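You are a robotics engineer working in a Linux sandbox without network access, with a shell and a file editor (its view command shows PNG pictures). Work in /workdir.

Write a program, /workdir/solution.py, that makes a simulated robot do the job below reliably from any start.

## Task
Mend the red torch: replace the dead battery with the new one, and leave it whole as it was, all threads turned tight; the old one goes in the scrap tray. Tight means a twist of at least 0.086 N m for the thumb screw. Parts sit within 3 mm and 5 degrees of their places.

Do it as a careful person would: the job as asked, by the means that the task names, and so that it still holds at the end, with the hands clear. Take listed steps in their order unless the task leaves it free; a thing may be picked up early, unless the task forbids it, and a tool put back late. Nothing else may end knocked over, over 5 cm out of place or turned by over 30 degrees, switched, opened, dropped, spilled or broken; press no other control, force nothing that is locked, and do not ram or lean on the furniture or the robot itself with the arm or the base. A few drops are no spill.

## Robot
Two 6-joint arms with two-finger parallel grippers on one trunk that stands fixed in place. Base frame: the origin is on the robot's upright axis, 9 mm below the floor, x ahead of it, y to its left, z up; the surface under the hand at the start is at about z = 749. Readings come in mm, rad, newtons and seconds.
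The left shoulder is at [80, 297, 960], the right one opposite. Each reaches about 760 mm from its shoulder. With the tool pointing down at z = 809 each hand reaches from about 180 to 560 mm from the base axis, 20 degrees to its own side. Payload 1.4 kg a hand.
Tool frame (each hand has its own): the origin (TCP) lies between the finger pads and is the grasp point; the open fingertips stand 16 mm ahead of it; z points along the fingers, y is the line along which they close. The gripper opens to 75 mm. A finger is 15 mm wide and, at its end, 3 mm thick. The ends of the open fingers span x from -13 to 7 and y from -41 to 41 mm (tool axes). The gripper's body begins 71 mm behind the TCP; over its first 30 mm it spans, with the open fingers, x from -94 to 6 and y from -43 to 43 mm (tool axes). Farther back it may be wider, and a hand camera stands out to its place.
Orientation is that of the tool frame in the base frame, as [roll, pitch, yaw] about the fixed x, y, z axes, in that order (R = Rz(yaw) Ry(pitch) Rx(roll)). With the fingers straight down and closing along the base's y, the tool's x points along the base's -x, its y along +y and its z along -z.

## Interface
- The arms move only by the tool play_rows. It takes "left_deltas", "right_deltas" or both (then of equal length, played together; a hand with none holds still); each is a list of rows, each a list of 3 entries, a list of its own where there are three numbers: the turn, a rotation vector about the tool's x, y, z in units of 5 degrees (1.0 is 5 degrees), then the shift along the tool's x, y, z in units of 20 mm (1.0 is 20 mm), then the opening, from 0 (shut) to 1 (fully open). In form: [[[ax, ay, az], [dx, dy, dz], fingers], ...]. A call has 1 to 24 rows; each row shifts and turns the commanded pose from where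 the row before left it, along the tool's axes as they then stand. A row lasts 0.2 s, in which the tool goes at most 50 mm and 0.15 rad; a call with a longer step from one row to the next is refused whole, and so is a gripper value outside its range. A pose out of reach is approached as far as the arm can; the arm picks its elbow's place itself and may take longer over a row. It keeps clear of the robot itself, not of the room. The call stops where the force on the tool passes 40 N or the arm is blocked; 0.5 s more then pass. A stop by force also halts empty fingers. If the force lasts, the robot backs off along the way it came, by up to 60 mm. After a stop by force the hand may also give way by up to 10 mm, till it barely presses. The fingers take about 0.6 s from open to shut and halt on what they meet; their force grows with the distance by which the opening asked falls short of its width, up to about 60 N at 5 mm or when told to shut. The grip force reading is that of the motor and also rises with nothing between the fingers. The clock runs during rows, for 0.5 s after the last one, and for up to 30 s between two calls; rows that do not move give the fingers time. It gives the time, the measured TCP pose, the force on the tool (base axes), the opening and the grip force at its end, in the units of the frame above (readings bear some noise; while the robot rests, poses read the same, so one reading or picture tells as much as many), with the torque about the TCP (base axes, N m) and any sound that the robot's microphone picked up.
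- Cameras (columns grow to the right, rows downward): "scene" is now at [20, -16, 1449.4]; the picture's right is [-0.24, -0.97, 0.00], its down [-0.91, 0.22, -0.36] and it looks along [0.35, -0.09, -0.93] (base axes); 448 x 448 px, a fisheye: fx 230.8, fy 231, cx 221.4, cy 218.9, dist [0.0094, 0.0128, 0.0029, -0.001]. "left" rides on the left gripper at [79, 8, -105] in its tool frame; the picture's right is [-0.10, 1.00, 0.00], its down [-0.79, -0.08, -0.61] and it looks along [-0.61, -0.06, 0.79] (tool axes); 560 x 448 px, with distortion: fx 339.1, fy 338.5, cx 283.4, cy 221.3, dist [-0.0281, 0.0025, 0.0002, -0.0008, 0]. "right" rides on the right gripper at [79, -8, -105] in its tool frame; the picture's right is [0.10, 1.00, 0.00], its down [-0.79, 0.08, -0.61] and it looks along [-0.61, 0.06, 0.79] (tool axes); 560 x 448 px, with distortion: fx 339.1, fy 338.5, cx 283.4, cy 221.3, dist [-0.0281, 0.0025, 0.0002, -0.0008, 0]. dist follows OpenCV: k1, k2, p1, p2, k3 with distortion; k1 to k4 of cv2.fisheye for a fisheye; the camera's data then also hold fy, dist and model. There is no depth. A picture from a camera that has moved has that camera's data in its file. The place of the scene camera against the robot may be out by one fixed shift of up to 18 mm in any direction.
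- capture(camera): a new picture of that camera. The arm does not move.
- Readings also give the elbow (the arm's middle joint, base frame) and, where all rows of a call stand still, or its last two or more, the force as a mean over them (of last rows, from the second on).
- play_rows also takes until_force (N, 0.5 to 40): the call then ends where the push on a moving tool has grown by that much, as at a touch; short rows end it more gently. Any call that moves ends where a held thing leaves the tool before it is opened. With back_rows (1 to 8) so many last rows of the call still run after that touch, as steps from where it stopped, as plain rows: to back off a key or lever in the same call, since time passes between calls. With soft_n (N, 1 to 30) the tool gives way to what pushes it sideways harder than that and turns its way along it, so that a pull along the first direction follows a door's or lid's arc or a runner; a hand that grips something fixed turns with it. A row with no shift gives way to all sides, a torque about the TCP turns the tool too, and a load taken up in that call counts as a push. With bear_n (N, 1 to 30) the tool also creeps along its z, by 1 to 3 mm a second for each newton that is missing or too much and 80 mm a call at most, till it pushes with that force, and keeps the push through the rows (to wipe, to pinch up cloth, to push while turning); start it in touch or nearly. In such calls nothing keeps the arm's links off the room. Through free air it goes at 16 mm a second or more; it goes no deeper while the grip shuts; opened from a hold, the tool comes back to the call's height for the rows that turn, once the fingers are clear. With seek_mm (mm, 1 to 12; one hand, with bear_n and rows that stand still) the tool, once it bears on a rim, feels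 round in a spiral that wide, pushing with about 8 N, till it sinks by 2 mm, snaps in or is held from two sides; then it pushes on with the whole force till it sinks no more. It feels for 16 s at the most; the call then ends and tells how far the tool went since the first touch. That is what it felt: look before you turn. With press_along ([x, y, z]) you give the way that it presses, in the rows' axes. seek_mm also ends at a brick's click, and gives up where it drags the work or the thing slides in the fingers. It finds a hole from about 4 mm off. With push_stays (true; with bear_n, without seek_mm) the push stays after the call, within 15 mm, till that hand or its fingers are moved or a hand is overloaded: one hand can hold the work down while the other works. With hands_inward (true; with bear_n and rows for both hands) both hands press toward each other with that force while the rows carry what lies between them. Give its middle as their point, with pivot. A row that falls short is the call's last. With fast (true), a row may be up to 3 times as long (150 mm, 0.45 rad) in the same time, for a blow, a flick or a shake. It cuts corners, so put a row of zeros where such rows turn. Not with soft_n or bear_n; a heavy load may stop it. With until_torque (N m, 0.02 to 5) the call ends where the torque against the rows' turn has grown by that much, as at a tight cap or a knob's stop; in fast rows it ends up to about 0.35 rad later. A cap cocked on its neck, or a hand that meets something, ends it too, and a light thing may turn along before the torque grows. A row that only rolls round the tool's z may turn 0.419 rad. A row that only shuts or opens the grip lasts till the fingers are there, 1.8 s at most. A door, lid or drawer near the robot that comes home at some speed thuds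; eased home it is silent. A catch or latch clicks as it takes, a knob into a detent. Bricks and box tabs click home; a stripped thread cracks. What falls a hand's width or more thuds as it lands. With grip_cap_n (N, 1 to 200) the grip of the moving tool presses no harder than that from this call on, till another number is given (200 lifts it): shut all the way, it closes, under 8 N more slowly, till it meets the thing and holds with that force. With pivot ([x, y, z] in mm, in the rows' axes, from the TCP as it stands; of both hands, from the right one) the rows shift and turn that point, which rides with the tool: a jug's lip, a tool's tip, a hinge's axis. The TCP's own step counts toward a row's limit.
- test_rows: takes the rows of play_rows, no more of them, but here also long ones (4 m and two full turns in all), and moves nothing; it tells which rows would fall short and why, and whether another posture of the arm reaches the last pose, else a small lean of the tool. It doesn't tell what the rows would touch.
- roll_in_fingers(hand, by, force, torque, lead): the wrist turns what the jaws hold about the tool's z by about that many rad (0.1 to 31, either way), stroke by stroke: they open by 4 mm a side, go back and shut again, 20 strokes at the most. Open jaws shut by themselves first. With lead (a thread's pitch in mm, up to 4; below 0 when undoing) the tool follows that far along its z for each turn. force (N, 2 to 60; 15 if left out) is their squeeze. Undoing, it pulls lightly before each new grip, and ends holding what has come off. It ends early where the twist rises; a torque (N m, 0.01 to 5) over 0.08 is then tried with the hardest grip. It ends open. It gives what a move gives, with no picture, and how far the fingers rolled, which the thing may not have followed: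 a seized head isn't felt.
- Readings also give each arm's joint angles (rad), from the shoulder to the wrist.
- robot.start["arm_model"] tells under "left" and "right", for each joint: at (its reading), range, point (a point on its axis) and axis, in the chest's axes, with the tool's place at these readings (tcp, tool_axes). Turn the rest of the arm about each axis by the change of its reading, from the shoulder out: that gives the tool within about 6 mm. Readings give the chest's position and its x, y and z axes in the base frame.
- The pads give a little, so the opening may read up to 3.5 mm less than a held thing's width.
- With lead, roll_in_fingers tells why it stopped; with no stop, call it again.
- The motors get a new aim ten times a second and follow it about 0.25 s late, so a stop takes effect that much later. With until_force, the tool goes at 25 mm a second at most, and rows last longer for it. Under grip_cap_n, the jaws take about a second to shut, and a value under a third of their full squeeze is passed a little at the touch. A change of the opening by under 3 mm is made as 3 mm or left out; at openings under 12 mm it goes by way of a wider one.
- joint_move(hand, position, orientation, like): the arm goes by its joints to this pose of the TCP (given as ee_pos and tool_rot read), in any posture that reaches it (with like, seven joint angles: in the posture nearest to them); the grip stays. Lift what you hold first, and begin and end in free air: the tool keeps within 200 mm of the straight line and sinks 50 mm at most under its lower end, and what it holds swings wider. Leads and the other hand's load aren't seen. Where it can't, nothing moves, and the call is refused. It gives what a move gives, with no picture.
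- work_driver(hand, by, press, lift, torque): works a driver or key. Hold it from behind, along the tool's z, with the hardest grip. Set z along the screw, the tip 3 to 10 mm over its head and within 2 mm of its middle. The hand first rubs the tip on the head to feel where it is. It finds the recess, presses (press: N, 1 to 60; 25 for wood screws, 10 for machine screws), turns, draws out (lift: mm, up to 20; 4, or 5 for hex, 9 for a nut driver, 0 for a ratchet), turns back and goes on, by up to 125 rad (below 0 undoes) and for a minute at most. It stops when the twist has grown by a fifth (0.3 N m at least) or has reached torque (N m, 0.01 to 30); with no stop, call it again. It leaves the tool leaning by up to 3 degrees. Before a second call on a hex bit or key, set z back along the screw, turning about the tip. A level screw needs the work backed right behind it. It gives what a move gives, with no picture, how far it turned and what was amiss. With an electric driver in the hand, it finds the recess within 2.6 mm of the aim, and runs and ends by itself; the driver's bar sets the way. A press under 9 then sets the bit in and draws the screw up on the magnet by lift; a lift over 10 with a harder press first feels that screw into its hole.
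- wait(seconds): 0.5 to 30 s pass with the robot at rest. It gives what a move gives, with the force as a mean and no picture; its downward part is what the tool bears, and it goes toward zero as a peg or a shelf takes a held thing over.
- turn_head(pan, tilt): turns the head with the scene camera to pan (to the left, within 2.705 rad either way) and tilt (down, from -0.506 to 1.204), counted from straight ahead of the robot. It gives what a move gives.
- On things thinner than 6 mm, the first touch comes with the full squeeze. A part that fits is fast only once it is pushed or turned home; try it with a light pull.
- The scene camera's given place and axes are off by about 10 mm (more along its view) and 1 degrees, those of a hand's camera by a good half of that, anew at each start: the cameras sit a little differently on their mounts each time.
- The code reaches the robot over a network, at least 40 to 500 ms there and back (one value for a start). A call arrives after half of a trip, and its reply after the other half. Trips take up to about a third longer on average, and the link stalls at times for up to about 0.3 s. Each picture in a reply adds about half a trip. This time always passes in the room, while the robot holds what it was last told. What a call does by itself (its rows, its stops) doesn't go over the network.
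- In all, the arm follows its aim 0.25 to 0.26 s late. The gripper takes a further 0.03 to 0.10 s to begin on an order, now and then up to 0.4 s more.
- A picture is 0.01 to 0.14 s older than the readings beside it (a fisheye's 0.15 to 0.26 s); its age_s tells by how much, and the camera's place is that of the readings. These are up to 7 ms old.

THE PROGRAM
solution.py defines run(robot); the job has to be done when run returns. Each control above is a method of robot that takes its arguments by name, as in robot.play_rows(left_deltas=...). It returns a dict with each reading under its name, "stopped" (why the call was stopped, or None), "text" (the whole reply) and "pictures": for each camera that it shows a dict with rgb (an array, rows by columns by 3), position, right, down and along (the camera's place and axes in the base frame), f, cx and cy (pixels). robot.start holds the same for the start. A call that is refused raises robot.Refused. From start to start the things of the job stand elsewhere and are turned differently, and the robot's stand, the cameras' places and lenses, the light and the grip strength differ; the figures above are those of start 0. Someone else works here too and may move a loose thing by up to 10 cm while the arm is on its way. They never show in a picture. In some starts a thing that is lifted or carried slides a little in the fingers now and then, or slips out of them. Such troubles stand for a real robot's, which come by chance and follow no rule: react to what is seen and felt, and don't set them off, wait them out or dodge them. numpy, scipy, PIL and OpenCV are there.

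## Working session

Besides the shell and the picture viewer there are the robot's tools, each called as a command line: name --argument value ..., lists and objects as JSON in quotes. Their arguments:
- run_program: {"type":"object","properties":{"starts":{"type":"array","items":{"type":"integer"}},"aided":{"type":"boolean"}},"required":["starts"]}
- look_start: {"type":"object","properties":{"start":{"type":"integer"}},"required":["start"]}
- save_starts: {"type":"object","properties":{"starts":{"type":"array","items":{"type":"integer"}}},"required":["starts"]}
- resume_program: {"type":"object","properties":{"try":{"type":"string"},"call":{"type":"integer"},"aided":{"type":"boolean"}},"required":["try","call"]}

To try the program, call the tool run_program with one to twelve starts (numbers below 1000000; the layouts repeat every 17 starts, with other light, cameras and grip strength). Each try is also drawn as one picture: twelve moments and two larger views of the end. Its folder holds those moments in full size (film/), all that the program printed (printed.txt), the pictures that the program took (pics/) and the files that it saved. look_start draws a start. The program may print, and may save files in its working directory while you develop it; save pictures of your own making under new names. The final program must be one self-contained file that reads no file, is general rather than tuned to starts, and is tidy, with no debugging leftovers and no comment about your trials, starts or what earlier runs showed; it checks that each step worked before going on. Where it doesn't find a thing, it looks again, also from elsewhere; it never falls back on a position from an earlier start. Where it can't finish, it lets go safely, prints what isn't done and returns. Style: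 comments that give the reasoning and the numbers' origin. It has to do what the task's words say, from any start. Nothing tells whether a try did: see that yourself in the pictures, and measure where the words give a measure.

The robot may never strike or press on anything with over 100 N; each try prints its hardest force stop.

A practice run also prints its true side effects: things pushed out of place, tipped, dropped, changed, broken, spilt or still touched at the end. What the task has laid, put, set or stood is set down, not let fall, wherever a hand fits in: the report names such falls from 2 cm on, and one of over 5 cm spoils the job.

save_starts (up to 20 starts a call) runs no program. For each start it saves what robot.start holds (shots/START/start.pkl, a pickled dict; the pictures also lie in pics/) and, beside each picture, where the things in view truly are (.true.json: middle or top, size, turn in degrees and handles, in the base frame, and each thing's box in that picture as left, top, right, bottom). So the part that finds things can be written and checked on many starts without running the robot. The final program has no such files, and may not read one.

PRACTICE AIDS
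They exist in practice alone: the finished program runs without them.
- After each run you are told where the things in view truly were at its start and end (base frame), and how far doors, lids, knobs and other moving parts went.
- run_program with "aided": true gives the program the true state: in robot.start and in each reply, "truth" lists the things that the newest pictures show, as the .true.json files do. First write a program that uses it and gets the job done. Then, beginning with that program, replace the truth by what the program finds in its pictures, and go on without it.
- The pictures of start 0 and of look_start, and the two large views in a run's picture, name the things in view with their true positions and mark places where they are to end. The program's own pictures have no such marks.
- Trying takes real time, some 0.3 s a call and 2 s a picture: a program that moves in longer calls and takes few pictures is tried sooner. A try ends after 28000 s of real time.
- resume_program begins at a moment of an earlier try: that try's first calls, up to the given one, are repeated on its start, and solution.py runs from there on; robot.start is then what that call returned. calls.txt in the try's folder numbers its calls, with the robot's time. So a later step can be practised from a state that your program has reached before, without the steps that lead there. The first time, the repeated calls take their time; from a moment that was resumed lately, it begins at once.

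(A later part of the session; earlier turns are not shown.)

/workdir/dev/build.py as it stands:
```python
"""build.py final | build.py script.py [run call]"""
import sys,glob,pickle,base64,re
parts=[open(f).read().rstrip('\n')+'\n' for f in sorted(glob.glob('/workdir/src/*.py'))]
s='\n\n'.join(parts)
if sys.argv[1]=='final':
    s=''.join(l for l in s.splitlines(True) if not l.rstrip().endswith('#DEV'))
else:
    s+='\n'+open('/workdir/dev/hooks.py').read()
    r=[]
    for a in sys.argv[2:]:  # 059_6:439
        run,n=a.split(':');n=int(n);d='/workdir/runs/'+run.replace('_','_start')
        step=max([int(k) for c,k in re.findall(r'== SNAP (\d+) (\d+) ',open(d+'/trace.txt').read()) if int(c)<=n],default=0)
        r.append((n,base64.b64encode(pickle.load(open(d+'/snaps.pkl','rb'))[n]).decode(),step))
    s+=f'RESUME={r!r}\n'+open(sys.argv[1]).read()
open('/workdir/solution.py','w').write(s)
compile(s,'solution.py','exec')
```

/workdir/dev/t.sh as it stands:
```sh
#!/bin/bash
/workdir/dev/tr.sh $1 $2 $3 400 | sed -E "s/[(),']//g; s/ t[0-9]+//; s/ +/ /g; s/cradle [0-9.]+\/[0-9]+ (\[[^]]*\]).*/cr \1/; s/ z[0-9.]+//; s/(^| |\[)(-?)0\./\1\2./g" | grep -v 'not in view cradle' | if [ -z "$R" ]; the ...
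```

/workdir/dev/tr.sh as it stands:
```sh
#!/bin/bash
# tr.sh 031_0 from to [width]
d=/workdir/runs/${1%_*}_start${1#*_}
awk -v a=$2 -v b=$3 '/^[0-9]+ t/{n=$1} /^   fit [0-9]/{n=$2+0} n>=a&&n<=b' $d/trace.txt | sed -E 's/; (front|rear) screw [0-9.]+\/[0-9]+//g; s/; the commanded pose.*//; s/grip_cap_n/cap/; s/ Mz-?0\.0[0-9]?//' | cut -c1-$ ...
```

run_program --starts '[673,603]' --aided true

```text
start 673: the program ran to its end; ended at 931 s after 678 calls; force stops 0; side effects: none; picture: runs/101_start673/film.png
truly, at the start (base frame, mm): new battery middle [668.0, 164.0, 750.0], turned -100.0 degrees; case cover middle [388.0, 187.0, 794.0], turned -39.0 degrees; grip clip middle [390.0, 247.0, 778.0], turned -39.0 degrees; thumb screw middle [300.0, 240.0, 793.0], turned -39.0 degrees; thumb screw middle [410.0, 151.0, 793.0], turned -39.0 degrees; scrap tray top [452.0, -45.0, 739.0], turned -39.0 degrees; torch body middle [388.0, 187.0, 771.0], turned -39.0 degrees; leaflet middle [494.0, 424.0, 867.0], turned -44.0 degrees; scrap tray middle [452.0, -45.0, 747.0], turned -39.0 degrees; brown mailer right lid wing middle [64.0, 540.0, 736.0], turned to 0.0 degrees (shut 90.0, open 0.0); brown mailer right front ear middle [-85.0, 345.0, 736.0], turned to -0.0 degrees (shut 90.0, open 0.0)
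truly, at the end (base frame, mm): case cover middle [387.0, 187.0, 794.0], turned -39.0 degrees; grip clip middle [389.0, 247.0, 778.0], turned -40.0 degrees; thumb screw middle [409.0, 150.0, 793.0], turned -170.0 degrees; dead battery middle [448.0, -41.0, 754.0], turned -39.0 degrees; scrap tray top [452.0, -45.0, 739.0], turned -39.0 degrees; leaflet middle [494.0, 424.0, 867.0], turned -44.0 degrees; torch body middle [387.0, 187.0, 771.0], turned -39.0 degrees; scrap tray middle [452.0, -45.0, 747.0], turned -39.0 degrees; brown mailer right lid wing middle [64.0, 540.0, 736.0], turned to 0.0 degrees (shut 90.0, open 0.0); brown mailer tuck flap middle [39.0, 661.0, 736.0], turned to -0.0 degrees (shut 90.0, open 0.0); brown mailer lid middle [-9.0, 600.0, 736.0], turned to -0.0 degrees (shut 90.0, open 0.0)
truly, parts that move: brown mailer right lid wing turns from 90 (shut) to 0 (open) degrees: 0 at the start, 0 to 0 on the way, 0 at the end; brown mailer right front ear turns from 90 (shut) to 0 (open) degrees: -0 at the start, -0 to -0 on the way, -0 at the end; brown mailer tuck flap turns from 90 (shut) to 0 (open) degrees: -0 at the start, -0 to -0 on the way, -0 at the end; brown mailer lid turns from 90 (shut) to 0 (open) degrees: -0 at the start, -0 to -0 on the way, -0 at the end; brown mailer back wall turns from 90 (shut) to 0 (open) degrees: -0 at the start, -0 to -0 on the way, -0 at the end; brown mailer front wall turns from 90 (shut) to 0 (open) degrees: 0 at the start, 0 to 0 on the way, 0 at the end; brown mailer right inner wall turns from 90 (shut) to 0 (open) degrees: -0 at the start, -0 to -0 on the way, -0 at the end
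277 the jaws didn't get hold of the new battery

start 603: the program ran to its end; ended at 940 s after 617 calls; force stops 0; side effects: none; picture: runs/101_start603/film.png
truly, at the start (base frame, mm): new battery middle [467.0, 218.0, 751.0], turned -5.0 degrees; case cover middle [386.0, 132.0, 796.0], turned -44.0 degrees; grip clip middle [393.0, 191.0, 780.0], turned -44.0 degrees; thumb screw middle [302.0, 192.0, 795.0], turned -44.0 degrees; thumb screw middle [405.0, 94.0, 795.0], turned -44.0 degrees; scrap tray top [581.0, -4.0, 740.0], turned -3.0 degrees; torch body middle [386.0, 132.0, 773.0], turned -44.0 degrees; leaflet middle [603.0, 346.0, 869.0], turned -47.0 degrees; scrap tray middle [581.0, -4.0, 749.0], turned -3.0 degrees
truly, at the end (base frame, mm): case cover middle [385.0, 132.0, 796.0], turned -44.0 degrees; grip clip middle [392.0, 191.0, 780.0], turned -44.0 degrees; thumb screw middle [302.0, 192.0, 795.0], turned -149.0 degrees; thumb screw middle [404.0, 94.0, 795.0], turned -145.0 degrees; dead battery middle [575.0, -5.0, 755.0], turned -2.0 degrees; scrap tray top [581.0, -4.0, 740.0], turned -3.0 degrees; leaflet middle [603.0, 346.0, 869.0], turned -47.0 degrees; torch body middle [385.0, 132.0, 773.0], turned -44.0 degrees; brown mailer tuck flap middle [77.0, 632.0, 738.0], turned to -0.0 degrees (shut 90.0, open 0.0); brown mailer lid middle [23.0, 576.0, 738.0], turned to -0.0 degrees (shut 90.0, open 0.0); leaflet middle [198.0, 781.0, 869.0], turned -44.0 degrees; brown mailer back wall middle [-33.0, 517.0, 738.0], turned to -0.0 degrees (shut 90.0, open 0.0); scrap tray middle [581.0, -4.0, 749.0], turned -3.0 degrees
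truly, parts that move: brown mailer tuck flap turns from 90 (shut) to 0 (open) degrees: -0 at the start, -0 to -0 on the way, -0 at the end; brown mailer lid turns from 90 (shut) to 0 (open) degrees: -0 at the start, -0 to -0 on the way, -0 at the end; brown mailer back wall turns from 90 (shut) to 0 (open) degrees: -0 at the start, -0 to -0 on the way, -0 at the end; brown mailer right lid wing turns from 90 (shut) to 0 (open) degrees: 0 at the start, 0 to 0 on the way, 0 at the end; brown mailer front wall turns from 90 (shut) to 0 (open) degrees: 0 at the start, 0 to 0 on the way, 0 at the end; brown mailer left lid wing turns from 90 (shut) to 0 (open) degrees: 0 at the start, 0 to 0 on the way, 0 at the end; brown mailer left back ear turns from 90 (shut) to 0 (open) degrees: 0 at the start, 0 to 0 on the way, 0 at the end
```

```bash
cd /workdir && for s in 673 603; do echo == $s; grep -n "rear screw\|twist\|TRUE\|true " runs/101_start$s/trace.txt | grep -v "^.*fit " | cut -c1-170 | tail -14; done; dev/t.sh 101_673 266 284 170
```

```text
== 673
804:   > twist 0.08 1.96
812:   > twist -0.0 1.71
821:   > twist 0.0 0.63
830:   > twist 0.03 0.06
838:   > twist 0.04 -0.19
846:   > twist -0.01 -0.51
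856:   > twist 0.07 -0.89
864:   > twist -0.04 -1.28
882:== SNAP 657 16 rear screw (1145 s)
902:    true case cover -0.8 13.9 59.0 yaw 0 tilt 0 40 79
903:    true grip clip -37.0 61.8 43.0 yaw -1 tilt 0 32 54
904:    true thumb screw -102.5 -0.3 58.0 yaw 62 tilt 0 36 81
905:    true thumb screw 39.6 -1.0 58.0 yaw -131 tilt 0 36 81
906:    true torch body -0.8 13.9 36.0 yaw 0 tilt 0 1 72
== 603
718:   > twist 0.06 2.56
728:   > twist 0.02 2.15
736:   > twist 0.06 1.53
744:   > twist 0.04 1.12
752:   > twist 0.05 0.75
760:   > twist 0.04 0.38
768:   > twist 0.05 -0.3
776:   > twist -0.15 -0.8
796:== SNAP 596 16 rear screw (1119 s)
816:    true case cover -0.7 13.8 60.0 yaw 0 tilt 0 40 79
817:    true grip clip -36.7 61.1 44.0 yaw 0 tilt 0 33 55
818:    true thumb screw -102.1 -0.7 59.0 yaw -105 tilt 0 36 81
819:    true thumb screw 39.3 -0.3 59.0 yaw -101 tilt 0 36 81
820:    true torch body -0.7 13.8 37.0 yaw 0 tilt 0 1 73
266 L14 tip[237.7 167.1 61.8] push[-.3 -.4 .1] o74.8 g0 
 fit 267l .98 new battery .98/185 [-2.5 1.4 1.6 .5 .4 .7]
268 L2 tip[238.4 164.2 32.2] push[.1 .3 -.3] o74.8 g0 
 fit 269l .88 new battery .88/174 [3.6 1.3 .0 .1 .1 .4]
270 L2 tip[236.4 165.8 14.6] push[-.2 -.7 .8] o74.8 g0 
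271 L1 tip[242.4 164.7 23.1] push[.2 .7 -1.1] o74.8 g0 
272 L1 tip[238.8 167.2 19.7] push[.1 -.0 -.3] o74.8 g0 
273 L1 tip[242.0 163.9 19.8] push[.2 .6 -.7] o74.8 g0 
274 L2 cap=50 tip[245.8 169.0 26.9] push[-.1 -.4 -1.1] o44.9 g51 
275 L2 tip[242.1 164.5 20.5] push[-.1 .2 -.3] o50.8 g0 
276 L2 tip[241.6 167.1 25.0] push[.7 .2 -1.5] o0.0 g37 
277 L2 tip[242.5 166.1 21.0] push[.1 .0 -.5] o75.0 g0 
Trying to fit the new battery: the jaws didnt get hold of the new battery.
 > at take_hold < fetch < bring_in < fit_battery
== SNAP 277 trouble 425 s
278 L2 tip[242.6 165.8 20.9] push[.1 .1 -.5] o75.0 g0 
279 L3 tip[245.9 165.7 67.4] push[.1 -.2 -.0] o75.0 g0 
280 Ljoint_move tip[237.1 165.0 64.5] push[-.3 -1.0 1.2] o75.0 g0 
281 Rjoint_move tip[253.1 -379.1 225.1] push[-.0 -.0 -.2] o75.0 g0 
282 L11 tip[151.6 136.6 114.0] push[-.6 -.3 .6] o75.0 g0 
 fit: not in view body
 spot new battery 1.03 [265 179 -2 -94 l1]
 fit 283l 1.00 new battery 1.00/201 [.1 -.4 -1.7 -.2 -.4 .0]
 true new battery 264.7 178.7 15.0 yaw -93 tilt 0 0 30
 true torch body .0 14.5 36.0 yaw 0 tilt 0 1 72
 > slid -1.69
 > plan new battery left 180 36 0 -30 -10 6 -200 10 -45 left 0 -10 0 -3 -35 -0 0
284 L9 tip[258.9 183.3 61.7] push[-.7 -.5 .9] o75.0 g0 
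```

```bash
cd /workdir && sed -n 76,260p src/80_screws.py; sed -n 856,882p runs/101_start673/trace.txt | cut -c1-170
```

```text
        return np.linspace(self.yaw, end, int(abs(end - self.yaw) / 23.5) + 2)[1:]

    def release(self):
        """Leaves the screw standing in the cover."""
        self.arm.held, self.belief.load[self.arm.hand] = None, 0.0
        self.belief.put(self.name, raised(self.seat("body"), self.height), spread([0.3, 0.3, 1], 0.3), "cover")
        self.arm.drive([(self.tool(self.screw, self.yaw), 0 * UP, jaws) for jaws in (None, 34, 34)])

    def turn(self, end, push, **options):
        """One stroke, which follows the thread. A light push keeps the torch from walking."""
        start, yaws = self.yaw, self.yaws(end)
        try:
            self.arm.drive([(self.tool(self.screw, a, (a - start) / 360 * self.PITCH), -push * UP, None) for a in yaws],
                           fast=True, **options)
        finally:
            middle = (start + end) / 2
            self.yaw = middle + wrap(yaw_of(self.arm.pose) + 180 - middle)

    def insert(self, frame, rim):
        """Feeds the held screw into its hole in the cover or the block, and leaves it there."""
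        spin = turn("z", self.span(frame).mean() + 180 - yaw_of(inv(self.belief.value[self.name])))
        fitting = Fitting(self.arm, frame, self.seat(frame) @ spin)
        fitting.enter(rim - fitting.seat[2, 3])
        self.arm.press(fitting.tool(-2), 0 * UP)
        dev_say("depth", fitting.height)  #DEV
        if fitting.height > 12:
            raise Trouble(f"the {self.name} sticks in its hole")
        let_go(self.arm, frame, SEATED)
        self.belief.put(self.name, raised(self.seat(frame), 4 * (frame == "cover")), spread([0.5, 0.5, 1], 1.2), frame)
        self.yaw = None
        self.look()


def remove_screw(rig, name):
    """Undoes a screw and stands it in the block. Only the first stroke, which breaks it loose, needs a hard grip."""
    if rig.belief.parent[name] == "block":
        return
    knob = Knob(rig, name)
    arm, sweep = knob.arm, (knob.high - knob.low) / 360
    for turns in np.arange(sweep, 14, sweep):
        knob.grip(knob.low, 50 if turns == sweep else 25)
        if turns < 4.8:  # five turns of the thread are in the body
            knob.turn(knob.high, 2)
            continue
        # A screw that is let go at the thread's end catches again, so it is drawn up while turning.
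        knob.turn(knob.high - 30, -0.5)
        knob.yaw = knob.high
        arm.press(knob.tool(knob.screw, knob.high, 15), 0 * UP)
        if drawn_out(arm) > 11:
            arm.press(raised(arm.pose, 28), 0 * UP, grip_cap_n=50)
            knob.insert("block", BLOCK_TOP)
            return
        arm.press(knob.tool(knob.screw, knob.high), 0 * UP)
    raise Trouble(f"the {name} doesn't come free")


def fit_screw(rig, name):
    """Takes a screw from the block, lifting it by more than its 36 mm shank, and stands it in the cover."""
    if rig.belief.parent[name] == "cover":
        return
    knob = Knob(rig, name)
    knob.grip(knob.span("block").mean(), 50)
    knob.arm.press(raised(knob.arm.pose, 42), 0 * UP)
    knob.insert("cover", COVER_TOP)


def tighten_screw(rig, name):
    """Turns a screw in till the twist rises, then tries it with a hard grip in short turns, each of
    which winds the wrist up to where the pads slip. The 0.14 N m that it has to withstand are the
    0.086 asked for, plus what friction in the wrist may add to the reading."""
    knob = Knob(rig, name)
    arm = knob.arm
    for _ in np.arange(0, 14, (knob.high - knob.low) / 360):
        knob.grip(knob.high, 30)
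        try:
            knob.turn(knob.low, 2.5, until_torque=0.1)
            stopped = False
        except Trouble as trouble:
            if "torque" not in str(trouble):
                raise
            stopped = True
        dev_say("twist", arm.twist, knob.height)  #DEV
        if stopped or arm.twist > 0.08:
            knob.grip(knob.high, 54)
            twists = []
            for _ in range(6):
                knob.turn(knob.yaw - 7, 2.5)
                twists.append(arm.twist)
            dev_say("proof", 100 * np.array(twists).round(2), knob.height)  #DEV
            if np.median(twists[1:]) > 0.14:
                break
    else:
        raise Trouble(f"the {name} doesn't get tight")
    knob.release()
    arm.move(raised(arm.pose, 30))
    knob.look()
    if knob.height > 1.5:
        raise Trouble(f"the {name} binds before it is down")
   > twist 0.07 -0.89
638 t881 L3  tip[-97.2 2.7 71.7] r[-90.2 -15.2 0.0] push[-0.0 -0.2 0.1] Mz0.01 o33.6 g0 
639 t884 L10 fast=True tip[-94.4 1.1 71.4] r[141.7 -15.2 -0.2] push[-0.6 0.1 0.7] Mz-0.06 o33.6 g0 
   fit 640l 0.89 z1.4 cradle 0.85/121 [-0.5 0.6 -0.1 -0.0 0.1 0.1]; block 1.00/23; body 0.99/91; cover 0.80/209; clip 1.00/96; front screw 0.00/0; rear screw 0.86/35
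   fit 640l 0.91 z0.4 rear screw 0.91/54 [-0.0 0.0 -0.3 -0.1 -0.0 -0.0]
641 t885 L1  tip[-96.4 -1.6 70.9] r[141.4 -14.9 0.0] push[-0.3 0.2 0.8] Mz0.0 o33.6 g0 
642 t886 L2 grip_cap_n=30 tip[-96.8 -1.4 71.1] r[141.2 -14.8 0.3] push[0.4 0.0 -0.3] Mz-0.02 o16.8 g29 
643 t890 L10 fast=True until_torque=0.1 tip[-99.7 1.5 71.0] r[-57.3 -15.4 -0.4] push[5.2 12.1 -18.7] Mz-0.05 o16.6 g30 {'stopped': 'stopped in row 10 (left hand): the tor
   > twist -0.04 -1.28
644 t892 L3  tip[-97.8 1.4 71.0] r[-56.9 -14.4 -0.1] push[-0.1 0.6 -0.0] Mz0.02 o33.6 g0 
645 t894 L9 fast=True tip[-93.7 -0.0 71.5] r[141.7 -15.7 -0.3] push[-1.2 0.5 1.0] Mz-0.07 o33.6 g0 
   fit 646l 0.88 z1.2 cradle 0.83/112 [-0.2 -0.2 -0.4 -0.0 0.1 -0.1]; block 0.87/21; body 1.00/90; cover 0.82/215; clip 1.00/95; front screw 0.00/0; rear screw 0.80/34
   fit 646l 0.83 z0.3 rear screw 0.83/53 [-0.0 0.0 -0.3 -0.1 -0.0 -0.0]
647 t895 L1  tip[-95.8 -2.2 71.2] r[141.7 -15.7 -0.3] push[-0.8 0.3 0.3] Mz-0.06 o33.6 g0 
648 t896 L2 grip_cap_n=54 tip[-95.9 -2.3 71.2] r[141.6 -15.7 -0.3] push[-0.5 0.2 0.1] Mz0.01 o16.3 g51 
649 t897 L1 fast=True tip[-96.3 -1.1 70.7] r[135.2 -15.3 0.3] push[-0.1 0.1 -2.8] Mz0.13 o16.3 g50 
650 t898 L1 fast=True tip[-96.4 -1.7 70.6] r[129.4 -15.2 0.3] push[-0.4 0.1 -2.2] Mz0.15 o16.3 g51 
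651 t899 L1 fast=True tip[-96.2 -1.9 70.8] r[123.9 -15.4 0.5] push[-0.3 0.2 -2.4] Mz0.14 o16.3 g51 
652 t900 L1 fast=True tip[-96.4 -2.0 70.7] r[118.8 -15.6 0.5] push[-0.5 0.4 -2.3] Mz0.37 o16.3 g51 
653 t901 L1 fast=True tip[-97.0 -2.1 70.5] r[113.8 -15.5 0.6] push[-0.5 0.4 -2.2] Mz0.16 o16.6 g51 
654 t901 L1 fast=True tip[-96.7 -1.7 70.6] r[108.6 -15.6 0.3] push[-0.5 0.4 -2.4] Mz0.25 o16.3 g51 
   > proof 10.0 19.0 24.0 30.0 32.0 29.0 -1.75
655 t903 L3  tip[-97.5 -3.1 70.5] r[109.0 -15.6 0.0] push[-0.4 0.5 0.4] Mz-0.01 o34.5 g0 
656 t904 L2  tip[-97.2 -2.6 99.3] r[109.1 -15.8 -0.0] push[-0.3 0.4 0.7] Mz0.0 o34.5 g0 
   fit 657l 0.92 z2.1 cradle 0.89/151 [-1.2 -0.1 -0.5 -0.1 0.2 0.0]; block 1.00/13; body 0.97/89; cover 0.88/188; clip 0.98/59; front screw 0.97/28; rear screw 0.92/29
   fit 657l 0.85 z0.2 rear screw 0.85/47 [0.0 0.0 0.1 -0.0 0.0 -0.0]
== SNAP 657 16 rear screw (1145 s)
```

```bash
cd /workdir && python3 dev/build.py final && python3 dev/lint.py; wc -l solution.py; grep -n -i "dev_\|DEV\b\|truth\|open(\|pickle\|trial\|earlier\|practice\|\bstarts\b\|\bruns\b\|imwrite\|TODO" solution.py; sed -n 1,40p solution.py; cp solution.py old/solution_102.py; cp -r src /tmp/src_102
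```

```text
unused top {'run'}
undefined set()
unused attr set()
2634 lines
2634 solution.py
710:    """How strong an edge runs through each pixel, as the two parts of its doubled direction."""
810:        """Forgets all about a frame and starts it anew."""
1104:        starts = [self.command] + [T for T, _ in steps]
1105:        steps = [(P, jaws) for start, (T, jaws) in zip(starts, steps) for P in line(start, T, *limits)]
1623:    here, jaws = here @ inv(posture), round(part.width + 10) if snug or seated else wide_open(part)
1694:def wide_open(part):
2347:    """Fetches a part, from the torch itself if it sits badly there, and starts it into its seat."""
"""Mends the red torch: takes it apart, swaps its battery and puts it together again.

The torch lies loose in a cradle. From the top down it consists of two thumb screws, the cover
(clipped to the body at the handle), the side lamp on two pegs, a keeper snapped onto a third peg,
and the battery. The parts come off in that order and go back in the opposite one.

The parts fit with about a millimetre of play, while the arms' readings are off by several
millimetres and degrees. So models of the things are fitted to the hand cameras' pictures, and one
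filter keeps both the things' poses and the arms' errors. The arms' joints are soft and there is no
force sensor, so forces are set and measured by how far those springs are wound up.

Each step checks its result by sight, sound or the jaws' opening. If it has failed, the hands are
emptied, what has fallen or been moved is searched for, and the step is begun again.
"""

import contextlib
import functools
import itertools
import re
from typing import NamedTuple

import cv2
import numpy as np
from scipy.optimize import lsq_linear
from scipy.spatial import ConvexHull, KDTree
from scipy.spatial.transform import Rotation

# ---------------------------------------------------------------------------------------------
# Poses are 4 x 4 matrices, lengths are mm, angles are degrees unless a name says otherwise.
# ---------------------------------------------------------------------------------------------

DEG = np.pi / 180
UP = np.array([0.0, 0.0, 1.0])


def shift(x=0.0, y=0.0, z=0.0):
    T = np.eye(4)
    T[:3, 3] = x, y, z
    return T
```

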